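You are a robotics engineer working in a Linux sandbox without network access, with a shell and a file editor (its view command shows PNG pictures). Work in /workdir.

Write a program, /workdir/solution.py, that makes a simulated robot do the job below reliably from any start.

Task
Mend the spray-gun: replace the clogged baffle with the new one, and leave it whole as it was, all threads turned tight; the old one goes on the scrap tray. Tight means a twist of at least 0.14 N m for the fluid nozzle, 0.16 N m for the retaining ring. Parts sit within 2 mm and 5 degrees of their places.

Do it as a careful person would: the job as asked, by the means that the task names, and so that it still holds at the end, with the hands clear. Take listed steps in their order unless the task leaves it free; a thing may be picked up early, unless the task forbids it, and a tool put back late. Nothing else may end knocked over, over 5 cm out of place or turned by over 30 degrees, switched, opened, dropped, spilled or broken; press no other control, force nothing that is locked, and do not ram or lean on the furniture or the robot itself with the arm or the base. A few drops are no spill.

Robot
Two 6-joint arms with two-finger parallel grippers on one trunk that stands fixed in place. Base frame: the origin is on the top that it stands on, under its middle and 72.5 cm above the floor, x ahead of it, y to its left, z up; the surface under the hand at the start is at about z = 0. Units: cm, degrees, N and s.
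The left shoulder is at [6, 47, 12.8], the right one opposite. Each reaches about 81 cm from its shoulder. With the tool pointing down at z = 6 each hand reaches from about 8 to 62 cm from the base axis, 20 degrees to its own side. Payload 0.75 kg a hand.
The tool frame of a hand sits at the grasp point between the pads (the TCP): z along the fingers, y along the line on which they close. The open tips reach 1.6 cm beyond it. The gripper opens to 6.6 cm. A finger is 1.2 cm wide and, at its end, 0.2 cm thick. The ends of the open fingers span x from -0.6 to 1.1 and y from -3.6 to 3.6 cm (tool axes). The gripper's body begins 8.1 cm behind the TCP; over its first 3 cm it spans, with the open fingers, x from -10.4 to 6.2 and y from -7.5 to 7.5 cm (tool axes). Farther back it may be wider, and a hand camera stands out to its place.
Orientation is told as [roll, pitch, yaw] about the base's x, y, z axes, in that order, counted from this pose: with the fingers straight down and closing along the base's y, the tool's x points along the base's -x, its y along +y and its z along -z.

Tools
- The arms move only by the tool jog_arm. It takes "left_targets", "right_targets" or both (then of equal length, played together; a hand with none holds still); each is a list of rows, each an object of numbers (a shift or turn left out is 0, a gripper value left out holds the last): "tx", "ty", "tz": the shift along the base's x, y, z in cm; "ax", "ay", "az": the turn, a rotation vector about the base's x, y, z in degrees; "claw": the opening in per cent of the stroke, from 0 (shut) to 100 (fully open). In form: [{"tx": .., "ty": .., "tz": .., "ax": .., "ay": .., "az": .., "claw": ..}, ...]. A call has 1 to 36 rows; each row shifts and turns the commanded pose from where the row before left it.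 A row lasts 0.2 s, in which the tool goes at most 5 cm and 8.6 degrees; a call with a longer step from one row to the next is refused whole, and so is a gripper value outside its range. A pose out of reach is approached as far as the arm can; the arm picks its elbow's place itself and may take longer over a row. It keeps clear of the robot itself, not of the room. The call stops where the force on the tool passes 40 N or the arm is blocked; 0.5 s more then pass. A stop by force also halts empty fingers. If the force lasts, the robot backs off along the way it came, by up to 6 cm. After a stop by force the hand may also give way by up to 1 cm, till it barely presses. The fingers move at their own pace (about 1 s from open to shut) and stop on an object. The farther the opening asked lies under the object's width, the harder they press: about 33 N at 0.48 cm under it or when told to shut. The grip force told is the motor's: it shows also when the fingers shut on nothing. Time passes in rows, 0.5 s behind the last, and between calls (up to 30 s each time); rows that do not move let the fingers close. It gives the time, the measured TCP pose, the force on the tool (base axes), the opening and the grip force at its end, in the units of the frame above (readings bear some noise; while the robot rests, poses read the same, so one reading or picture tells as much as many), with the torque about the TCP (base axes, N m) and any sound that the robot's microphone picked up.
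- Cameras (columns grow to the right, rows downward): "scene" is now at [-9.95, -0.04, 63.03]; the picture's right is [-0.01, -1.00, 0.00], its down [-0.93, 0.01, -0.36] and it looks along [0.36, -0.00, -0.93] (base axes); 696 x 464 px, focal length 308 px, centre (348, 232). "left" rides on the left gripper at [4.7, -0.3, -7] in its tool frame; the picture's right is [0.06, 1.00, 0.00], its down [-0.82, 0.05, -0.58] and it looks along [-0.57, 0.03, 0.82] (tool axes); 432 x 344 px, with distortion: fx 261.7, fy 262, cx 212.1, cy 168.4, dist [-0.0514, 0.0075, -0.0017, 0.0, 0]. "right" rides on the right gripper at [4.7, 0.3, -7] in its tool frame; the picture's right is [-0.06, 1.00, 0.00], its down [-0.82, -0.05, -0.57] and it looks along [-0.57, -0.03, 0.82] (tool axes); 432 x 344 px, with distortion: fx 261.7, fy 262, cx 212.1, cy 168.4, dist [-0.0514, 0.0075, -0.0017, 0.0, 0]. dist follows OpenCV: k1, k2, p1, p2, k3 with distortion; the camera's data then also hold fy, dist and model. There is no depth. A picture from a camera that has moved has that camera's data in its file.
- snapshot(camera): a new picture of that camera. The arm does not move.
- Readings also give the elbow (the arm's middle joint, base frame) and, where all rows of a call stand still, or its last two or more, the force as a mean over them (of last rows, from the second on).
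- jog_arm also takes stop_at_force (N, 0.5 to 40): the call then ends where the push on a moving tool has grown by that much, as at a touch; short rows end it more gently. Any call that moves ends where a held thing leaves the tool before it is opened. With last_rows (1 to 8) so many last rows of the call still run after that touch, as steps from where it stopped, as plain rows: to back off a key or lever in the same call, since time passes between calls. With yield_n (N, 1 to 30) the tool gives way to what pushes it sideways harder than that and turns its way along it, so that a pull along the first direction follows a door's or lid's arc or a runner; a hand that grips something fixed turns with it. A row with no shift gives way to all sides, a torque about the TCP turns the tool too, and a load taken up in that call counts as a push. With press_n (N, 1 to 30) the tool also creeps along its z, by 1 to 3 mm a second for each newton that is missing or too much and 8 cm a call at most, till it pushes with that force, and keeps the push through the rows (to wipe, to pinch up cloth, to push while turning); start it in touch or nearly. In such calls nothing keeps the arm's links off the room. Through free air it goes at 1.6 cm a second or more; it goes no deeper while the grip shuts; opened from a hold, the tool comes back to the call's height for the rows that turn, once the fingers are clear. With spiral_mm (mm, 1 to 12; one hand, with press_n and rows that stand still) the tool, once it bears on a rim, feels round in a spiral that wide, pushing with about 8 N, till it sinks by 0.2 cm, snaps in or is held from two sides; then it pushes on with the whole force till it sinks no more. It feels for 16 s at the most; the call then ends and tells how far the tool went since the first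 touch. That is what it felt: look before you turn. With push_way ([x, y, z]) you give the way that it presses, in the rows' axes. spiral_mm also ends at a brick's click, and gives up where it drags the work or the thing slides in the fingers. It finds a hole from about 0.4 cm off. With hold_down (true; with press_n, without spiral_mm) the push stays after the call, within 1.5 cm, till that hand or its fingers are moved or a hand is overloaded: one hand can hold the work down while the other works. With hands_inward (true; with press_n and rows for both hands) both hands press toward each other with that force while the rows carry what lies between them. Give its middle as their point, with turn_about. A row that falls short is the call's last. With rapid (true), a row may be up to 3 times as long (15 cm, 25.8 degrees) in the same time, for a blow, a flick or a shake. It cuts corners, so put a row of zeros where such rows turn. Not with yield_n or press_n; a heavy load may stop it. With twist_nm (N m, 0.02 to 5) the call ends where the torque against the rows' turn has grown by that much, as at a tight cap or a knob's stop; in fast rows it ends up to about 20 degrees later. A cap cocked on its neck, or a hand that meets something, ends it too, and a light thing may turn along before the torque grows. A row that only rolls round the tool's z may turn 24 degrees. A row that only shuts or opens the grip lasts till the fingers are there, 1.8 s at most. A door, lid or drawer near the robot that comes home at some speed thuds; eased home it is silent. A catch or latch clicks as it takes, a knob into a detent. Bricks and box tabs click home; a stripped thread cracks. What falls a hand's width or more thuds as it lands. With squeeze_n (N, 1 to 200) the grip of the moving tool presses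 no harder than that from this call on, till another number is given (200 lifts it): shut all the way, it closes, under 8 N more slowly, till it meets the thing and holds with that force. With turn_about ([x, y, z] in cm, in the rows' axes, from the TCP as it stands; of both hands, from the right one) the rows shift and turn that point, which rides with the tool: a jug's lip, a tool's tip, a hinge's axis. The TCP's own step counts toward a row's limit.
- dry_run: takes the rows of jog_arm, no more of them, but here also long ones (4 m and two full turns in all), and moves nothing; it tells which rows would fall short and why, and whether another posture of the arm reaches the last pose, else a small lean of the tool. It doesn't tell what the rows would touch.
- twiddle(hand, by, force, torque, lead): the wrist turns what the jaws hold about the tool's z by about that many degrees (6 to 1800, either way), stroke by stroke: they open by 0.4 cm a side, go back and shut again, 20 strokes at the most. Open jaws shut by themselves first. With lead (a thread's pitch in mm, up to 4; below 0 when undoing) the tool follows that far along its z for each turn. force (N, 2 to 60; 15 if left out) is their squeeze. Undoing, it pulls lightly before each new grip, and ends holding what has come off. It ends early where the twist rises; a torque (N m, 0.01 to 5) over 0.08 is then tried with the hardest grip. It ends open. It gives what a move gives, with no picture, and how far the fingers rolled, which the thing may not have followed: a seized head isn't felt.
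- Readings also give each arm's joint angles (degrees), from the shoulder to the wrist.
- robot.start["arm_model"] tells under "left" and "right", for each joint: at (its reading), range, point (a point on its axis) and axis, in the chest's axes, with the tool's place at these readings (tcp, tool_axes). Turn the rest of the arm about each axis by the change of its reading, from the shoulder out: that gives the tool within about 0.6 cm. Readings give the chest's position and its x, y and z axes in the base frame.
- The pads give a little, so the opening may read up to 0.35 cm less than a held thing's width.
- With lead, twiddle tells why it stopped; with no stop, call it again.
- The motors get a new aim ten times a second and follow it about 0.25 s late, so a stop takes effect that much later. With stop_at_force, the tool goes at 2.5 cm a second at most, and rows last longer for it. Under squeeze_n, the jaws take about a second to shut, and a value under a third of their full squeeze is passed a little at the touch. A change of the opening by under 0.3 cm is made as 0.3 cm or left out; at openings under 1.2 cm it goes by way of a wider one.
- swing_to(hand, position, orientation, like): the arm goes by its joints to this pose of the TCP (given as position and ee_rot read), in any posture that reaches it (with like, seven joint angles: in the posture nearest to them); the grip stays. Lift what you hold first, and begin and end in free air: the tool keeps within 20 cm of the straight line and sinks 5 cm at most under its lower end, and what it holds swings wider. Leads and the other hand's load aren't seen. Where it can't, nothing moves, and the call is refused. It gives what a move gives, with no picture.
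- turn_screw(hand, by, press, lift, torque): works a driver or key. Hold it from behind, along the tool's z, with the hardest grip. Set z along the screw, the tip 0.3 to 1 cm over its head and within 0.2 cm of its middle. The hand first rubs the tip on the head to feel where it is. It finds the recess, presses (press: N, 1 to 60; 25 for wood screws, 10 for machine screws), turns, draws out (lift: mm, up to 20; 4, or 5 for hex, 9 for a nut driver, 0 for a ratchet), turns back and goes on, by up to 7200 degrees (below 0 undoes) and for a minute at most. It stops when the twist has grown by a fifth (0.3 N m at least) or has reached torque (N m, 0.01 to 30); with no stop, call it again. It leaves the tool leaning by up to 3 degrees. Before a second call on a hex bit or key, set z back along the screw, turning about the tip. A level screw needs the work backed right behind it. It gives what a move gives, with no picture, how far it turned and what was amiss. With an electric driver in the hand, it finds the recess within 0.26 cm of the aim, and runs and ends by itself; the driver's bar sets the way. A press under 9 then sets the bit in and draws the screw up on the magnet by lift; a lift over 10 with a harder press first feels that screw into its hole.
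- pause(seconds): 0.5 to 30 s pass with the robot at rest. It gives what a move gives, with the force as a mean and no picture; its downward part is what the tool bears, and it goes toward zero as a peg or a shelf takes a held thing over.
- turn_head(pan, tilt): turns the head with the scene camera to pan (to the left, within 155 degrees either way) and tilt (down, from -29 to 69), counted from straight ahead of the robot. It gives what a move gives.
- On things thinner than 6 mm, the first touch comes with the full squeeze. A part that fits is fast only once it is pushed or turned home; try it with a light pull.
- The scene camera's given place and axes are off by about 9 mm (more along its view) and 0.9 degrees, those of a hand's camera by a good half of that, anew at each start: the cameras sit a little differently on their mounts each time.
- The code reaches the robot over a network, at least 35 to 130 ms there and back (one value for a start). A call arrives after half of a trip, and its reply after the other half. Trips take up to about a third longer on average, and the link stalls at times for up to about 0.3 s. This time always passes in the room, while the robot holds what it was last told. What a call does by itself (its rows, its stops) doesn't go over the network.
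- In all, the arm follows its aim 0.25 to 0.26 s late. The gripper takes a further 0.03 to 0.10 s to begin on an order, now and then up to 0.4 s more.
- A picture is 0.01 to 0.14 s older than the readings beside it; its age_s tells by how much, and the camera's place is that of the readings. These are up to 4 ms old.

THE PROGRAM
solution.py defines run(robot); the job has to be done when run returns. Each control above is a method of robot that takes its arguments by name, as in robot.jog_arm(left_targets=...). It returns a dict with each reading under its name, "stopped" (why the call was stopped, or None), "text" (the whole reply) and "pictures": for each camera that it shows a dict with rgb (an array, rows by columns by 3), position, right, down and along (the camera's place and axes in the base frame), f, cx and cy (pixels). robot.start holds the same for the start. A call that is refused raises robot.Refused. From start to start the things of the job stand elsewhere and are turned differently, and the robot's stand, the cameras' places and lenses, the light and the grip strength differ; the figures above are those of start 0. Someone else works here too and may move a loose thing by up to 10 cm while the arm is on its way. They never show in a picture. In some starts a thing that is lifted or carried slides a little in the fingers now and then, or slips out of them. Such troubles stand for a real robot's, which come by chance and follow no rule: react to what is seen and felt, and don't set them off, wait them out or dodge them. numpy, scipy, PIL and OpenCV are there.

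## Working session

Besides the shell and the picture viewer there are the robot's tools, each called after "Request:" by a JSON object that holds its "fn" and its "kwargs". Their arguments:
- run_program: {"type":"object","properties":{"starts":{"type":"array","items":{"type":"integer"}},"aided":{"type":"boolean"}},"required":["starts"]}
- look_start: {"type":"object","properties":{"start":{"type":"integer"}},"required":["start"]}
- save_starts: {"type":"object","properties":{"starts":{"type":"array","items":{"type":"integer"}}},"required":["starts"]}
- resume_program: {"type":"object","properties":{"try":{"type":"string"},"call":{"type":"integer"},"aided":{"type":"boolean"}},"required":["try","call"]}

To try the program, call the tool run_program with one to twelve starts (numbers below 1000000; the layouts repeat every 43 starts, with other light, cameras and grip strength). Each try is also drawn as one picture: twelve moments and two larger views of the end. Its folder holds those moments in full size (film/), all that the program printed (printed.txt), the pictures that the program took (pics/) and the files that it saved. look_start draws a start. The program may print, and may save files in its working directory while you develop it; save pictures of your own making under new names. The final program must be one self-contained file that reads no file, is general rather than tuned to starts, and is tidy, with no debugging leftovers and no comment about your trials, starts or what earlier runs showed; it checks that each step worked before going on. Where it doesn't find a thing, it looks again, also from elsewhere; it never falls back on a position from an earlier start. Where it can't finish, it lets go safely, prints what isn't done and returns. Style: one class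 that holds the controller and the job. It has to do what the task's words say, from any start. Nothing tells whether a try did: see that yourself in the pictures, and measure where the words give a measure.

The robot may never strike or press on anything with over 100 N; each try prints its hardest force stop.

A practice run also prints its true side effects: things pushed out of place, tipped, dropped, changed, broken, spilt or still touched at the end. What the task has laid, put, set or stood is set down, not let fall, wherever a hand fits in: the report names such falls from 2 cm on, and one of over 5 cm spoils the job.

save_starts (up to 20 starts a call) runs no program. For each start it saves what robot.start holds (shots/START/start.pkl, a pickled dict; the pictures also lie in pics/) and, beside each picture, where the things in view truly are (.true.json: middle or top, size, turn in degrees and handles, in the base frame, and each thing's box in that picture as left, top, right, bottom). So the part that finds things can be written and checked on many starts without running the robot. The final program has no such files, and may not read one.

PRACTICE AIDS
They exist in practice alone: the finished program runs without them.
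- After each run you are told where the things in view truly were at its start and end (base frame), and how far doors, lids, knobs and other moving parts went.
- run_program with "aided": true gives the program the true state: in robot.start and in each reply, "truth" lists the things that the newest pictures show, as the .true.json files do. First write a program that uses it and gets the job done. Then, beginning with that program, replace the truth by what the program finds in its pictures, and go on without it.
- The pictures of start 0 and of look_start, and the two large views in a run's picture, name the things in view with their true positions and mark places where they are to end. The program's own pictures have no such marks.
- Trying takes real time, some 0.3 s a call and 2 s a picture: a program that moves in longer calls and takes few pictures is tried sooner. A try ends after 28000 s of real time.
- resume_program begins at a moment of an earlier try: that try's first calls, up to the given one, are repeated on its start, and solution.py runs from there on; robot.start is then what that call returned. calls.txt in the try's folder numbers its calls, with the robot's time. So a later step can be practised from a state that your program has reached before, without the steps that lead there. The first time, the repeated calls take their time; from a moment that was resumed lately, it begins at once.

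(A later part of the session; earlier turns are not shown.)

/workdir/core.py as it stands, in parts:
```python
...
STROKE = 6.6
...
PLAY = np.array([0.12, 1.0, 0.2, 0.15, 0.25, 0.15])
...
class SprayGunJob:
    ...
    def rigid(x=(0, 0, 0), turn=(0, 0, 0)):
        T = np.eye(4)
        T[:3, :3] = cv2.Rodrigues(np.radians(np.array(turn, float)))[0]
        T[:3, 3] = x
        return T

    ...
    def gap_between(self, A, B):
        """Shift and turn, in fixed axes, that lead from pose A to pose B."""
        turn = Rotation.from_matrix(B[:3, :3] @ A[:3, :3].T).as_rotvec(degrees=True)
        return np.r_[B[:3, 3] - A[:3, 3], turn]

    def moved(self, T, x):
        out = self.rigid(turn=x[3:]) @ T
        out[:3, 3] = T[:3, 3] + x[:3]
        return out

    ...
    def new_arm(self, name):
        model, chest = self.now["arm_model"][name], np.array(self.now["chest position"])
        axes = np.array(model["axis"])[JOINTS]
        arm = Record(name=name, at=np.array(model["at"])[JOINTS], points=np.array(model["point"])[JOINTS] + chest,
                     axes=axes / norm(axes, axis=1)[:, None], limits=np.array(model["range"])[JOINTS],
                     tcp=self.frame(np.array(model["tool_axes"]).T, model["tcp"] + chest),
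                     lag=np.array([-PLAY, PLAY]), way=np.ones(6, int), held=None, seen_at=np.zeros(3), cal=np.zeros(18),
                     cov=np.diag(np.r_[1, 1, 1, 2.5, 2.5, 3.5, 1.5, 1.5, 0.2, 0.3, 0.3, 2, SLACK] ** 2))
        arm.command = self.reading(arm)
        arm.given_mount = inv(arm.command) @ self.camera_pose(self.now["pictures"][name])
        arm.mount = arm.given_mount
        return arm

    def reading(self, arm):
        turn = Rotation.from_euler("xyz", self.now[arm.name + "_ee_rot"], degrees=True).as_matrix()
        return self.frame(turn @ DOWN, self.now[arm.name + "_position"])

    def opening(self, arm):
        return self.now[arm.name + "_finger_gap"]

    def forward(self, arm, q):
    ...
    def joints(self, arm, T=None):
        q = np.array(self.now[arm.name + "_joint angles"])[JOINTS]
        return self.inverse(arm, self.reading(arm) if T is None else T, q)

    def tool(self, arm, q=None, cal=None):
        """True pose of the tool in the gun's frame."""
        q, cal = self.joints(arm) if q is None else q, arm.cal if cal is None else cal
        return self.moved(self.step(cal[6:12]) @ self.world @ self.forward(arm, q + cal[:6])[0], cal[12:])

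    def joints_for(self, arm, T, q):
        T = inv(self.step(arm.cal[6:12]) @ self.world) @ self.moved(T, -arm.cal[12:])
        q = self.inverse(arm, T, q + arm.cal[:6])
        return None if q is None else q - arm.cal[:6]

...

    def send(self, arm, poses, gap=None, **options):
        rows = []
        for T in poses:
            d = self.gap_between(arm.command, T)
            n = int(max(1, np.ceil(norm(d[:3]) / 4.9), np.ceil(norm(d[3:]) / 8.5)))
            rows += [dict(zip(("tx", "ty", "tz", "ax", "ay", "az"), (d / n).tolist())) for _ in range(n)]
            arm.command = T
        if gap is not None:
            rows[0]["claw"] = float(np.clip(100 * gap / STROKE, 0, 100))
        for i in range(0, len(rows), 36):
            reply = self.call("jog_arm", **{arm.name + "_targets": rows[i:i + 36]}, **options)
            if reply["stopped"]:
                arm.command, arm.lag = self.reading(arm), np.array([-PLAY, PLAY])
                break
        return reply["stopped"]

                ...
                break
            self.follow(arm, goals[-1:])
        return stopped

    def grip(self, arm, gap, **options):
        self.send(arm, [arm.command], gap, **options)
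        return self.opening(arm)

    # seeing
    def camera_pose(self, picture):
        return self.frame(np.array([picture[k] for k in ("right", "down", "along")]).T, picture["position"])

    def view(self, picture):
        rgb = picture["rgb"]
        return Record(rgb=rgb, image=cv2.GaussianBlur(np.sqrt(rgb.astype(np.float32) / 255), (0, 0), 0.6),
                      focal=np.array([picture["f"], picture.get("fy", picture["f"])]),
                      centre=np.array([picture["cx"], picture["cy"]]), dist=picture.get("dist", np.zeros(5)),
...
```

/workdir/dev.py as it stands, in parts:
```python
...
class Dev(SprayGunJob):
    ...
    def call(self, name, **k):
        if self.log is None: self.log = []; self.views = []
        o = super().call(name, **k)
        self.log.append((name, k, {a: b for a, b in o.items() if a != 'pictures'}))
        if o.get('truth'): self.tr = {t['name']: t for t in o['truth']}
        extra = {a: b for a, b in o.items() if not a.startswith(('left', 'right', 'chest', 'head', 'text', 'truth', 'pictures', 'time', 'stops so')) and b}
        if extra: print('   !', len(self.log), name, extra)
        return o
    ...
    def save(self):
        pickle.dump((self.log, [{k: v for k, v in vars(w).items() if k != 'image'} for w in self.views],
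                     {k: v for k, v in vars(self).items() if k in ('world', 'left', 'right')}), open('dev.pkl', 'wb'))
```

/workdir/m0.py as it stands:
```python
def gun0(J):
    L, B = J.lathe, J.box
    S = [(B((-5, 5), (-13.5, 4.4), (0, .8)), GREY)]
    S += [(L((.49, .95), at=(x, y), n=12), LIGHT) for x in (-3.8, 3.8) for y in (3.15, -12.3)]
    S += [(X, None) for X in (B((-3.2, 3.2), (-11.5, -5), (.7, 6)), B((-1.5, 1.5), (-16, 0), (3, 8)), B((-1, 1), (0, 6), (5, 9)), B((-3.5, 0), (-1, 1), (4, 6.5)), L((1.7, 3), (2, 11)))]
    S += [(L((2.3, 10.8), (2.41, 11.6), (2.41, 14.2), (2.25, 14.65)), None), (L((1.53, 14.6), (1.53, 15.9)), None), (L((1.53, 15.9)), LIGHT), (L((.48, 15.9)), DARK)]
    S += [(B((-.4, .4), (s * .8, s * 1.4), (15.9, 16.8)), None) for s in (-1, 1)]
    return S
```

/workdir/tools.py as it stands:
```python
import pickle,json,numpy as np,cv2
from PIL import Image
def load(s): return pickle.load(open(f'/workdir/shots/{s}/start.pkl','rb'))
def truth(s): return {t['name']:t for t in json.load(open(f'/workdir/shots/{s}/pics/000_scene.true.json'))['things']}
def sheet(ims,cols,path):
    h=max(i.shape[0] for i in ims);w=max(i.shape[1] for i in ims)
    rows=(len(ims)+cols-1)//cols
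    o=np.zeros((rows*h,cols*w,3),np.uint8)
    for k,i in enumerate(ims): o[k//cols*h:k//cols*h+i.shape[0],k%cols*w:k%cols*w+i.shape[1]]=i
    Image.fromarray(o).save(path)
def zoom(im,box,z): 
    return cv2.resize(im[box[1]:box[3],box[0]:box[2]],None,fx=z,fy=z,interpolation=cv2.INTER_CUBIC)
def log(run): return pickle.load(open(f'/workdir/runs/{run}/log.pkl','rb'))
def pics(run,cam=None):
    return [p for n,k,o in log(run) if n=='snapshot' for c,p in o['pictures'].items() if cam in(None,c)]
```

```bash
cd /workdir && head -64 runs/010_start1/printed.txt
```

```text
  4.2 near   q [ 50.34 -24.87  99.83   0.4  105.03 -39.1 ] lag [ 0.21  0.34  0.43 -0.44 -0.73 -0.4 ] [ 0.22 -0.16 -0.35  0.3  -0.3 ] [-0.1, 1.2, 0.8]
  5.8 pause  q [ 50.46 -24.84  99.87   0.4  104.96 -39.08] lag [ 0.08  0.31  0.4  -0.44 -0.66 -0.43] [ 0.24 -0.11 -0.32  0.3  -0.3 ] [-0.3, -0.1, 0.4]
  7.5 pause  q [ 50.51 -24.81  99.88   0.4  104.92 -39.03] lag [ 0.03  0.27  0.38 -0.44 -0.61 -0.48] [ 0.24 -0.08 -0.3   0.3  -0.3 ] [-0.3, 1.8, 0.0]
  9.1 pause  q [ 50.59 -24.75  99.86   0.34 104.96 -39.07] lag [-0.04  0.22  0.41 -0.37 -0.66 -0.44] [ 0.24 -0.07 -0.29  0.2  -0.3 ] [0.1, 0.0, 0.1]
 10.7 pause  q [ 50.61 -24.74  99.87   0.34 104.94 -39.05] lag [-0.06  0.21  0.4  -0.37 -0.64 -0.45] [ 0.24 -0.06 -0.28  0.2  -0.3 ] [-0.9, 0.3, 0.0]
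 13.3 far    q [ 69.41  20.9   59.2    0.38 100.31 -20.67] lag [ 0.19  0.23 -0.55 -0.4  -0.04  0.21] [ 0.06 -0.19  0.1  -0.2  -0.5 ] [-2.1, 8.5, -4.3]
 14.9 pause  q [ 69.41  21.07  58.99   0.38 100.34 -20.66] lag [ 0.18  0.06 -0.34 -0.4  -0.08  0.21] [ 0.04 -0.12  0.13 -0.2  -0.5 ] [-2.4, 8.7, -4.0]
 16.5 pause  q [ 69.48  21.08  58.96   0.29 100.33 -20.62] lag [ 0.12  0.05 -0.31 -0.31 -0.07  0.16] [ 0.05 -0.1   0.12 -0.2  -0.4 ] [-2.3, 7.0, -3.5]
 18.2 pause  q [ 69.48  21.13  58.86   0.29 100.38 -20.61] lag [ 0.11 -0.01 -0.21 -0.31 -0.12  0.15] [ 0.05 -0.08  0.11 -0.2  -0.4 ] [-2.3, 5.6, -2.5]
 19.8 pause  q [ 69.49  21.16  58.82   0.29 100.39 -20.6 ] lag [ 0.1  -0.03 -0.17 -0.31 -0.13  0.15] [ 0.05 -0.07  0.11 -0.2  -0.4 ] [-1.4, 6.3, -3.1]
 21.4 pause  q [ 69.49  21.11  58.91   0.33 100.25 -20.59] lag [ 0.1   0.02 -0.26 -0.34  0.01  0.14] [ 0.06 -0.05  0.12 -0.1  -0.4 ] [-1.0, 4.9, -1.9]
 23.0 pause  q [ 69.51  21.21  58.75   0.29 100.4  -20.58] lag [ 0.08 -0.09 -0.1  -0.31 -0.14  0.12] [ 0.06 -0.04  0.12 -0.2  -0.4 ] [-1.7, 4.6, -2.3]
 23.8 zero   q [ 69.52  21.23  58.74   0.29 100.39 -20.58] lag [ 0.08 -0.11 -0.09 -0.31 -0.13  0.12] [ 0.06 -0.03  0.13 -0.2  -0.4 ] [-0.9, 4.2, -0.8]
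 24.7 zero   q [ 69.52  21.23  58.74   0.29 100.39 -20.58] lag [ 0.08 -0.11 -0.09 -0.31 -0.13  0.12] [ 0.06 -0.03  0.13 -0.2  -0.4 ] [-0.6, 4.2, -2.1]
 25.5 zero   q [ 69.52  21.26  58.71   0.29 100.41 -20.57] lag [ 0.07 -0.13 -0.05 -0.31 -0.15  0.12] [ 0.06 -0.02  0.13 -0.2  -0.4 ] [-0.9, 3.5, -1.0]
 26.3 zero   q [ 69.52  21.25  58.73   0.29 100.39 -20.57] lag [ 0.07 -0.12 -0.08 -0.31 -0.12  0.12] [ 0.06 -0.02  0.14 -0.2  -0.4 ] [-1.1, 3.0, -1.6]
 27.2 zero   q [ 69.52  21.25  58.73   0.29 100.39 -20.57] lag [ 0.07 -0.12 -0.08 -0.31 -0.12  0.12] [ 0.06 -0.02  0.14 -0.2  -0.4 ] [-1.5, 3.2, -0.8]
 28.0 zero   q [ 69.53  21.27  58.69   0.29 100.4  -20.57] lag [ 0.07 -0.15 -0.04 -0.31 -0.14  0.11] [ 0.06 -0.01  0.14 -0.2  -0.4 ] [-1.7, 3.4, -0.3]
 28.8 zero   q [ 69.53  21.27  58.72   0.29 100.38 -20.57] lag [ 0.07 -0.14 -0.07 -0.31 -0.11  0.11] [ 0.06 -0.01  0.15 -0.2  -0.4 ] [-1.2, 2.8, -1.0]
 29.6 zero   q [ 69.54  21.26  58.73   0.29 100.37 -20.56] lag [ 0.05 -0.13 -0.08 -0.31 -0.11  0.1 ] [ 0.07 -0.01  0.15 -0.2  -0.4 ] [-0.5, 2.5, -0.3]
 32.3 near   q [ 50.73 -23.3   99.39   0.24 104.41 -39.26] lag [-0.18 -1.24  0.87 -0.27 -0.1  -0.25] [-0.21  0.51  0.04 -0.2  -0.5 ] [2.9, -3.7, 3.7]
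 33.1 zero   q [ 50.71 -23.4   99.49   0.17 104.49 -39.19] lag [-0.17 -1.14  0.77 -0.2  -0.18 -0.32] [-0.18  0.43  0.05 -0.3  -0.5 ] [2.5, -4.2, 2.6]
 33.9 zero   q [ 50.61 -23.54  99.59   0.17 104.54 -39.29] lag [-0.06 -0.99  0.68 -0.2  -0.24 -0.21] [-0.16  0.34  0.04 -0.3  -0.5 ] [2.7, -2.5, 3.1]
 34.8 zero   q [ 50.52 -23.52  99.59   0.25 104.58 -39.36] lag [ 0.02 -1.01  0.68 -0.28 -0.28 -0.15] [-0.16  0.33  0.05 -0.3  -0.6 ] [1.4, -4.1, 1.8]
 35.6 zero   q [ 50.53 -23.55  99.63   0.25 104.56 -39.36] lag [ 0.02 -0.98  0.63 -0.28 -0.26 -0.15] [-0.15  0.32  0.06 -0.3  -0.6 ] [2.3, -2.5, 2.6]
 36.4 zero   q [ 50.51 -23.57  99.64   0.25 104.57 -39.37] lag [ 0.04 -0.97  0.62 -0.28 -0.27 -0.13] [-0.15  0.31  0.06 -0.3  -0.6 ] [1.7, -2.8, 1.6]
 37.2 zero   q [ 50.51 -23.6   99.69   0.25 104.55 -39.37] lag [ 0.03 -0.94  0.58 -0.28 -0.25 -0.14] [-0.14  0.3   0.07 -0.3  -0.6 ] [1.5, -4.7, 1.8]
 38.1 zero   q [ 50.5  -23.61  99.7    0.25 104.56 -39.38] lag [ 0.05 -0.92  0.57 -0.28 -0.26 -0.12] [-0.14  0.29  0.07 -0.3  -0.6 ] [2.5, -4.4, 2.6]
 38.9 zero   q [ 50.54 -23.68  99.83   0.25 104.49 -39.34] lag [ 0.01 -0.86  0.44 -0.28 -0.19 -0.16] [-0.11  0.28  0.11 -0.3  -0.6 ] [2.0, -2.6, 1.9]
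 41.5 far    q [ 69.42  20.96  59.39   0.38 100.05 -20.66] lag [ 0.18  0.16 -0.74 -0.4   0.21  0.21] [ 0.05 -0.14  0.25 -0.2  -0.5 ] [-2.1, 7.7, -4.7]
 42.4 zero   q [ 69.5   21.28  58.97   0.29 100.11 -20.59] lag [ 0.09 -0.15 -0.32 -0.31  0.15  0.14] [ 0.03  0.01  0.29 -0.2  -0.4 ] [-2.7, 7.3, -4.6]
 43.2 zero   q [ 69.5   21.31  58.91   0.29 100.15 -20.59] lag [ 0.09 -0.18 -0.26 -0.31  0.12  0.13] [ 0.03  0.02  0.28 -0.2  -0.4 ] [-1.8, 8.2, -4.0]
 44.0 zero   q [ 69.51  21.34  58.85   0.29 100.18 -20.59] lag [ 0.08 -0.21 -0.2  -0.31  0.08  0.13] [ 0.03  0.03  0.27 -0.2  -0.4 ] [-2.5, 7.1, -3.9]
 44.8 zero   q [ 69.51  21.37  58.79   0.29 100.22 -20.58] lag [ 0.08 -0.24 -0.14 -0.31  0.05  0.13] [ 0.03  0.04  0.26 -0.2  -0.4 ] [-2.2, 6.6, -2.5]
 45.7 zero   q [ 69.52  21.39  58.75   0.29 100.23 -20.58] lag [ 0.08 -0.26 -0.1  -0.31  0.03  0.12] [ 0.03  0.05  0.26 -0.2  -0.4 ] [-2.0, 5.8, -3.1]
 46.5 zero   q [ 69.52  21.39  58.75   0.29 100.23 -20.58] lag [ 0.08 -0.26 -0.1  -0.31  0.03  0.12] [ 0.03  0.05  0.26 -0.2  -0.4 ] [-2.5, 5.8, -2.0]
 47.3 zero   q [ 69.53  21.41  58.7    0.29 100.26 -20.56] lag [ 0.06 -0.28 -0.05 -0.31  0.    0.1 ] [ 0.04  0.06  0.25 -0.2  -0.4 ] [-1.2, 6.0, -2.4]
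 48.1 zero   q [ 69.52  21.39  58.72   0.29 100.25 -20.58] lag [ 0.08 -0.27 -0.07 -0.31  0.01  0.12] [ 0.03  0.05  0.25 -0.2  -0.4 ] [-1.6, 5.3, -2.5]
 52.8 zeros  q [ 69.53  21.44  58.68   0.29 100.26 -20.57] lag [ 0.07 -0.31 -0.03 -0.31  0.01  0.11] [ 0.03  0.07  0.26 -0.2  -0.4 ] [-0.6, 3.6, -1.3]
 57.4 zeros  q [ 69.55  21.47  58.67   0.29 100.23 -20.55] lag [ 0.05 -0.34 -0.02 -0.31  0.03  0.09] [ 0.04  0.09  0.28 -0.2  -0.4 ] [-0.8, 4.0, -1.0]
 62.0 zeros  q [ 69.55  21.48  58.75   0.25 100.24 -20.55] lag [ 0.04 -0.35 -0.1  -0.27  0.03  0.09] [ 0.04  0.07  0.33 -0.3  -0.4 ] [-0.6, 2.5, -0.2]
 68.3 near   q [ 50.89 -23.56  99.88   0.17 104.27 -39.01] lag [-0.34 -0.97  0.39 -0.21  0.04 -0.49] [-0.09  0.43  0.18 -0.3  -0.5 ] [3.1, -3.3, 3.2]
 74.5 farslow q [ 69.36  21.18  59.12   0.29 100.07 -20.74] lag [ 0.23 -0.05 -0.46 -0.31  0.19  0.28] [-0.06 -0.07  0.28 -0.2  -0.4 ] [-2.8, 8.3, -4.1]
 75.3 zero   q [ 69.37  21.25  58.98   0.29 100.14 -20.72] lag [ 0.22 -0.13 -0.33 -0.31  0.13  0.27] [-0.06 -0.04  0.27 -0.2  -0.4 ] [-2.4, 7.9, -5.2]
 76.2 zero   q [ 69.38  21.28  58.92   0.29 100.17 -20.72] lag [ 0.22 -0.15 -0.27 -0.31  0.09  0.26] [-0.06 -0.03  0.26 -0.2  -0.4 ] [-2.4, 8.0, -3.8]
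 77.0 zero   q [ 69.39  21.3   58.9    0.29 100.18 -20.7 ] lag [ 0.2  -0.17 -0.24 -0.31  0.08  0.25] [-0.05 -0.02  0.26 -0.2  -0.4 ] [-1.8, 8.0, -3.0]
 77.8 zero   q [ 69.4   21.24  58.96   0.29 100.17 -20.7 ] lag [ 0.2  -0.12 -0.3  -0.31  0.09  0.24] [-0.04 -0.04  0.25 -0.2  -0.4 ] [-2.4, 6.5, -4.1]
 79.5 up     q [ 69.44  23.99  46.94   0.3  109.44 -20.61] lag [ 0.15  0.1  -0.91 -0.32  0.48  0.15] [-0.01 -0.02  0.37 -0.2  -0.4 ] [-3.0, 10.1, -5.5]
 81.1 zeros  q [ 69.45  24.07  46.77   0.3  109.53 -20.6 ] lag [ 0.14  0.02 -0.74 -0.32  0.4   0.14] [-0.01  0.    0.35 -0.2  -0.4 ] [-3.3, 8.6, -5.1]
 82.7 down   q [ 69.53  23.1   58.56   0.29 100.41 -20.45] lag [ 0.06 -1.97  0.09 -0.31 -0.15 -0.01] [-0.06  0.33  1.54 -1.8  -1.  ] [4.6, -10.9, 3.1]
 84.3 zeros  q [ 69.55  23.04  58.64   0.29 100.4  -20.53] lag [ 0.04 -1.91  0.01 -0.31 -0.14  0.08] [-0.04  0.31  1.53 -1.8  -1.  ] [2.8, -8.2, 3.8]
 86.0 up     q [ 69.52  24.34  46.37   0.3  109.66 -20.42] lag [ 0.07 -0.25 -0.34 -0.32  0.27 -0.04] [ 0.01  0.11  0.37 -0.2  -0.4 ] [-3.1, 10.0, -6.5]
 87.6 zeros  q [ 69.52  24.43  46.18   0.3  109.76 -20.53] lag [ 0.08 -0.34 -0.15 -0.32  0.17  0.07] [ 0.    0.13  0.35 -0.2  -0.4 ] [-3.7, 7.7, -5.5]
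 89.2 down   q [ 69.61  23.19  58.34   0.3  100.54 -20.37] lag [-0.02 -2.06  0.31 -0.32 -0.28 -0.09] [-0.01  0.38  1.5  -1.8  -1.  ] [3.7, -10.2, 3.0]
 90.9 zeros  q [ 69.62  23.1   58.48   0.3  100.49 -20.36] lag [-0.03 -1.98  0.17 -0.32 -0.23 -0.1 ] [ 0.01  0.35  1.5  -1.8  -1.  ] [3.6, -8.9, 3.1]
 92.5 up     q [ 69.65  23.82  47.17   0.3  109.37 -20.29] lag [-0.06  0.27 -1.15 -0.32  0.55 -0.16] [ 0.17 -0.02  0.35 -0.2  -0.4 ] [-3.7, 9.4, -5.8]
 94.1 zeros  q [ 69.64  23.88  47.04   0.3  109.45 -20.3 ] lag [-0.05  0.21 -1.01 -0.32  0.47 -0.16] [ 0.16 -0.01  0.33 -0.2  -0.4 ] [-3.6, 8.2, -6.0]
 95.8 down   q [ 69.63  23.21  58.43   0.3  100.44 -20.35] lag [-0.04 -2.08  0.22 -0.32 -0.17 -0.11] [ 0.    0.4   1.56 -1.8  -1.  ] [3.7, -10.5, 3.9]
 97.4 zeros  q [ 69.62  23.14  58.52   0.3  100.42 -20.36] lag [-0.03 -2.01  0.13 -0.32 -0.15 -0.09] [ 0.    0.37  1.55 -1.8  -1.  ] [3.2, -10.1, 3.0]
 99.1 up     q [ 69.61  23.71  47.25   0.3  109.41 -20.33] lag [-0.02  0.38 -1.22 -0.32  0.52 -0.13] [ 0.16 -0.08  0.3  -0.2  -0.4 ] [-4.7, 9.3, -5.8]
100.8 zeros  q [ 69.6   23.92  46.85   0.3  109.6  -20.34] lag [-0.01  0.17 -0.83 -0.32  0.33 -0.11] [ 0.13 -0.03  0.27 -0.2  -0.4 ] [-3.5, 9.0, -5.3]
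102.4 down   q [ 69.6   22.94  59.11   0.3  100.03 -20.38] lag [-0.01 -1.81 -0.46 -0.31  0.23 -0.08] [ 0.01  0.31  1.69 -1.8  -1.  ] [3.9, -10.2, 3.2]
104.0 zeros  q [ 69.62  22.88  59.18   0.3  100.01 -20.36] lag [-0.03 -1.75 -0.53 -0.32  0.25 -0.09] [ 0.03  0.29  1.68 -1.8  -1.  ] [3.2, -8.8, 2.3]
107.5        q [ 69.96  22.71  59.16  -0.73 100.22  64.69] lag [-0.37 -1.61 -0.47  0.77  0.   -0.14] [-0.03  0.17  1.53 -2.21 -0.01] [0.5, -1.0, -0.9]
```

```bash
cd /workdir && python - <<'E'
from tools import *
for s in range(20):
    t=truth(s)
    print(s,[ (k[:6],t[k]['centre'][:2],t[k]['yaw']) for k in ('air cap','new baffle','scrap tray','leaflet') if k in t], {k:t[k]['size'] for k in t} if s in(0,7,13) else '')
print(load(0)['arm_model']['left'])
E
```

```text
0 [('air ca', [12.0, 9.0], -90.0), ('new ba', [7.1, 25.7], 157.0), ('scrap ', [20.8, -19.5], -122.0), ('leafle', [38.8, 17.1], -84.0)] {'new baffle': [3.4, 3.4, 1.2], 'air cap': [3.5, 3.5, 3.0], 'retaining ring': [4.8, 4.8, 3.8], 'scrap tray': [13.0, 10.0, 2.8], 'leaflet': [42.0, 19.3, 26.5]}
1 [('air ca', [12.0, 4.0], -90.0), ('new ba', [21.4, -4.4], -42.0), ('scrap ', [4.2, -21.0], -138.0), ('leafle', [40.6, -0.7], -85.0)] 
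2 [('air ca', [12.0, 9.0], -90.0), ('new ba', [3.4, 28.2], -171.0), ('scrap ', [4.9, -14.2], 151.0), ('leafle', [34.1, 2.0], -103.0)] 
3 [('air ca', [12.0, 9.0], -90.0), ('new ba', [18.0, 19.1], -115.0), ('scrap ', [13.4, -15.5], -32.0), ('leafle', [43.2, 5.2], -83.0)] 
4 [('air ca', [22.0, 9.0], -90.0), ('new ba', [15.2, 19.6], 141.0), ('scrap ', [23.4, -20.7], -59.0), ('leafle', [51.1, -2.6], -102.0)] 
5 [('air ca', [12.0, 9.0], -90.0), ('new ba', [25.4, 15.9], -89.0), ('scrap ', [9.7, -19.0], 95.0), ('leafle', [43.5, 10.2], -76.0)] 
6 [('air ca', [27.0, 4.0], -90.0), ('new ba', [26.8, 19.7], 67.0), ('scrap ', [14.2, -15.5], 65.0), ('leafle', [48.7, -8.3], -83.0)] 
7 [('air ca', [12.0, 9.0], -90.0), ('new ba', [15.5, 31.8], 57.0), ('scrap ', [7.0, -25.6], 58.0), ('leafle', [35.6, 8.9], -91.0)] {'new baffle': [3.4, 3.4, 1.2], 'air cap': [3.5, 3.5, 3.0], 'fluid nozzle': [2.2, 2.2, 2.1], 'retaining ring': [4.8, 4.8, 3.8], 'scrap tray': [13.0, 10.0, 2.8], 'leaflet': [42.0, 19.3, 26.5]}
8 [('air ca', [12.0, 9.0], -90.0), ('new ba', [3.1, 12.7], 98.0), ('scrap ', [15.3, -22.5], 34.0), ('leafle', [33.9, 17.1], -69.0)] 
9 [('air ca', [12.0, 9.0], -90.0), ('new ba', [28.3, 25.6], 179.0), ('scrap ', [23.3, -19.9], 1.0), ('leafle', [45.8, 3.6], -94.0)] 
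10 [('air ca', [22.0, 9.0], -90.0), ('new ba', [10.1, 14.1], 98.0), ('scrap ', [20.6, -18.1], 61.0), ('leafle', [53.3, 11.1], -83.0)] 
11 [('air ca', [22.0, 9.0], -90.0), ('new ba', [11.5, 12.3], 74.0), ('scrap ', [8.8, -14.1], 9.0), ('leafle', [55.2, 11.7], -89.0)] 
12 [('air ca', [27.0, 9.0], -90.0), ('new ba', [30.0, 23.5], 52.0), ('scrap ', [32.1, -15.6], -40.0), ('leafle', [62.0, 15.2], -93.0)] 
13 [('air ca', [22.0, 4.0], -90.0), ('new ba', [23.1, 16.9], 180.0), ('scrap ', [10.9, -20.6], 144.0), ('leafle', [45.2, -3.0], -95.0)] {'new baffle': [3.4, 3.4, 1.2], 'air cap': [3.5, 3.5, 3.0], 'retaining ring': [4.8, 4.8, 3.8], 'scrap tray': [13.0, 10.0, 2.8], 'leaflet': [42.0, 19.3, 26.5]}
14 [('air ca', [22.0, 4.0], -90.0), ('new ba', [11.6, 26.6], 162.0), ('scrap ', [19.9, -20.9], 139.0), ('leafle', [55.8, 16.2], -86.0)] 
15 [('air ca', [17.0, 4.0], -90.0), ('new ba', [21.4, 27.3], -35.0), ('scrap ', [26.2, -22.2], 52.0), ('leafle', [39.5, 12.7], -95.0)] 
16 [('air ca', [12.0, 4.0], -90.0), ('new ba', [14.7, 23.3], 88.0), ('scrap ', [9.1, -25.2], 96.0), ('leafle', [41.6, 13.8], -94.0)] 
17 [('air ca', [22.0, 4.0], -90.0), ('new ba', [22.3, 26.9], -168.0), ('scrap ', [14.8, -23.2], 40.0), ('leafle', [51.0, -7.2], -94.0)] 
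18 [('air ca', [27.0, 4.0], -90.0), ('new ba', [33.5, 13.2], 95.0), ('scrap ', [34.5, -20.8], 142.0), ('leafle', [58.4, 12.3], -81.0)] 
19 [('air ca', [12.0, 9.0], -90.0), ('new ba', [12.0, 22.0], -32.0), ('scrap ', [8.8, -23.6], 160.0), ('leafle', [33.2, 7.2], -78.0)] 
{'at': [24.27, -6.47, 0.01, 79.63, 0.01, 107.32, 24.19], 'range': [[-175.0, 175.0], [-104.0, 70.0], [0.0, 0.0], [2.0, 178.0], [-175.0, 175.0], [-105.0, 126.0], [-175.0, 175.0]], 'point': [[6.0, 47.0, -4.8], [6.0, 47.0, 0.0], [6.0, 47.0, 0.0], [8.31, 45.96, 30.48], [25.76, 38.09, 36.28], [34.49, 34.16, 39.18], [34.41, 34.19, 28.7]], 'axis': [[0.0, 0.0, -1.0], [0.411, 0.9116, 0.0], [0.0, 0.0, 0.0], [0.411, 0.9116, 0.0], [-0.8725, 0.3934, -0.2897], [0.4111, 0.9116, -0.0002], [0.0077, -0.0032, 1.0]], 'slides': [False, False, False, False, False, False, False], 'tcp': [34.34, 34.22, 19.2], 'tool_axes': [[-1.0, 0.0007, 0.0069], [0.0007, 1.0, 0.0032], [-0.0069, 0.0032, -1.0]]}
```

```bash
cd /workdir && cp core.py core_old.py && python - <<'E'
s=open('core.py').read()
a=s.index("    def send(self"); b=s.index("    # seeing")
new='''    def forget_lag(self, arm):
        arm.command, arm.lag[:6] = self.reading(arm), 0
        arm.lag_cov[:6], arm.lag_cov[:, :6] = 0, 0
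        arm.lag_cov[:6, :6] = np.eye(6) * 0.3 ** 2

    def send(self, arm, poses, gap=None, **options):
        rows = []
        for T in poses:
            d = self.gap_between(arm.command, T)
            n = int(max(1, np.ceil(norm(d[:3]) / 4.9), np.ceil(norm(d[3:]) / 8.5)))
            rows += [dict(zip(("tx", "ty", "tz", "ax", "ay", "az"), (d / n).tolist())) for _ in range(n)]
            arm.command = T
        if gap is not None:
            rows[0]["claw"] = float(np.clip(100 * gap / STROKE, 0, 100))
        for i in range(0, len(rows), 36):
            reply = self.call("jog_arm", **{arm.name + "_targets": rows[i:i + 36]}, **options)
            if reply["stopped"]:
                self.forget_lag(arm)
                break
        return reply["stopped"]

    def lag_terms(self, arm, q, side):
        """How the joints' lag depends on: a shift and a turn of the command, their sag, and their friction."""
        T, J = self.forward(arm, q)
        back = inv(J)
        return np.c_[back[:, :3], back[:, 3:] @ T[:3, :3], np.eye(6), np.diag(side)]

    def drive(self, arm, path, gap=None, free=True, slack=False, **options):
        """Runs through joint angles, leading each joint by its lag, which free moves teach."""
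        start = turned_at = self.joints(arm)
        idle = np.abs(np.array(path) - start).max(axis=0) < 0.03
        effort = np.where(idle, 0.5, 1) * (1, not slack, not slack, 1, 1, 1)
        before, poses = self.reading(arm), []
        for q in path:
            going = np.abs(q - turned_at) >= 0.03
            arm.side, turned_at = np.where(going, np.sign(q - turned_at), arm.side), np.where(going, q, turned_at)
            H = self.lag_terms(arm, q, arm.side * effort)
            poses.append(self.forward(arm, q + H @ arm.lag)[0])
        stopped = self.send(arm, poses, gap, **options)
        d = self.gap_between(before, self.reading(arm))
        far = min(1, norm(d[:3]) / 30 + norm(d[3:]) / 300)
        arm.lag_cov += np.diag(np.repeat([0.03 ** 2 + 0.3 ** 2 * far, 1e-4, 1e-4 + 0.2 ** 2 * far, 0], (3, 3, 6, 6)))
        if free and not stopped:
            now = self.joints(arm)
            stuck = (effort < 1) | ((np.abs(now - start) < 0.06) & (arm.side * (q - now) < 0))
            noise = np.diag((0.14 + 2 * PLAY * stuck) ** 2)
            gain = arm.lag_cov @ H.T @ inv(H @ arm.lag_cov @ H.T + noise)
            arm.lag = arm.lag + gain @ (q - now)
            arm.lag_cov -= gain @ H @ arm.lag_cov
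        return stopped

    def follow(self, arm, poses, gap=None, **options):
        path = [self.joints(arm)]
        for T in poses:
            path.append(self.joints_for(arm, T, path[-1]))
            if path[-1] is None:
                raise RuntimeError("a place is out of reach")
        return self.drive(arm, path[1:], gap, **options)

    def line(self, A, B, pace, turn=8.0):
        d = self.gap_between(A, B)
        n = int(max(1, np.ceil(norm(d[:3]) / pace), np.ceil(norm(d[3:]) / turn)))
        n += n > 2
        share = np.arange(1, n + 1) / n
        share = 0.6 * share + 0.4 * np.sin(share * np.pi / 2)
        return [self.moved(A, d * s) for s in share]

    def go(self, arm, *goals, pace=3.0, gap=None, **options):
        path = [self.tool(arm)]
        for T in goals:
            path += self.line(path[-1], T, pace)
        return self.follow(arm, path[1:], gap, **options)

    def trim(self, arm, goal, across=0.04, height=0.08, tilt=0.5):
        """Settles at a pose with the joints that serve best; each one that is moved brings its own scatter."""
        scale = np.array([across, across, height, tilt, tilt, 1.2])
        for _ in range(12):
            q = self.joints(arm)
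            miss = self.gap_between(self.tool(arm, q), goal) / scale
            if np.abs(miss).max() < 1:
                return True
            J = np.kron(np.eye(2), self.world[:3, :3]) @ self.forward(arm, q)[1] / scale[:, None]
            options = []
            for used in np.array(list(np.ndindex(*[2] * 6))[1:], bool):
                change = np.zeros(6)
                change[used] = np.linalg.lstsq(J[:, used], miss, rcond=None)[0]
                scatter = SCATTER * used * np.where(change * arm.side < 0, 1.3, 1)
                options.append((norm(miss - J @ change) ** 2 + 0.6 * norm(J * scatter) ** 2, change))
            self.drive(arm, [q + min(options, key=lambda o: o[0])[1]])
        return False

    def grip(self, arm, gap, **options):
        self.send(arm, [arm.command], gap, **options)
        return self.opening(arm)

'''
s=s[:a]+new+s[b:]
s=s.replace("lag=np.array([-PLAY, PLAY]), way=np.ones(6, int), held=None,","lag=np.r_[np.zeros(12), PLAY], side=np.ones(6), held=None,\n                     lag_cov=np.diag(np.r_[np.full(6, 0.6), 0.1, 0.5, 0.3, 0.1, 0.2, 0.1, 0.15 * PLAY] ** 2),\n                    ")
s=s.replace("SLACK = ","SCATTER = np.array([0.06, 0.15, 0.1, 0.1, 0.1, 0.15])\nSLACK = ",1)
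open('core.py','w').write(s)
E
cat > e3.py <<'E'
def run(robot):
    J = Dev(robot); A = J.left; U = J.upright
    g = [t['centre'] for t in robot.start['truth'] if t['name'] == 'air cap'][0]
    J.world = J.rigid((-g[0], -g[1], 0))
    def rep(T, tag, n0):
        print('%3d %5.1f %-6s calls %d' % (len(J.log), J.now['time_s'], tag, len(J.log) - n0), 'miss', J.gap_between(J.tool(A), T), 'lag', A.lag[:12], A.lag[13], J.now['left_ft_force'])
    def mv(T, tag='', trim=True, **k):
        n0 = len(J.log); J.go(A, T, **k); rep(T, tag, n0)
        if trim:
            n0 = len(J.log); J.trim(A, T); rep(T, ' trim', n0)
            n0 = len(J.log); J.call('pause', seconds=2); rep(T, ' wait', n0)
    try:
        J.go(J.right, U((5, -45, 30), 0))
        J.go(A, U((3, 16, 32), -90))
        mv(U((0, 10, 23), -90), 'in', False)
        mv(U((0, 0, 24), -90), 'above', False)
        mv(U((0, 0, 20), -90), 'down', pace=1)
        for k in range(2):
            for y in (-30, 30, 80, 30, -30, -90): mv(U((0, 0, 20), y), 'y%d' % y, False, slack=True, free=False)
            J.go(A, U((0, 0, 22), -90)); mv(U((0, 0, 20), -90), 'down', pace=1)
        for k in range(2):
            J.go(A, U((0, 10, 22), -90), U((-4 + 8 * k, 17, 10), -90)); mv(U((-4 + 8 * k, 17, 5), -90), 'table', pace=1)
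            J.go(A, U((0, 12, 22), -90), U((0, 0, 24), -90)); mv(U((0, 0, 20), -90), 'down', pace=1)
            for i in range(4):
                T = J.tool(A); J.drive(A, [J.joints(A) + (0, .2, 0, 0, 0, 0)]); rep(T, 'j2', 0)
    finally: J.save()
E
cat core.py dev.py m0.py e3.py > solution.py; python -c "import solution"
```

```text
(no output)
```

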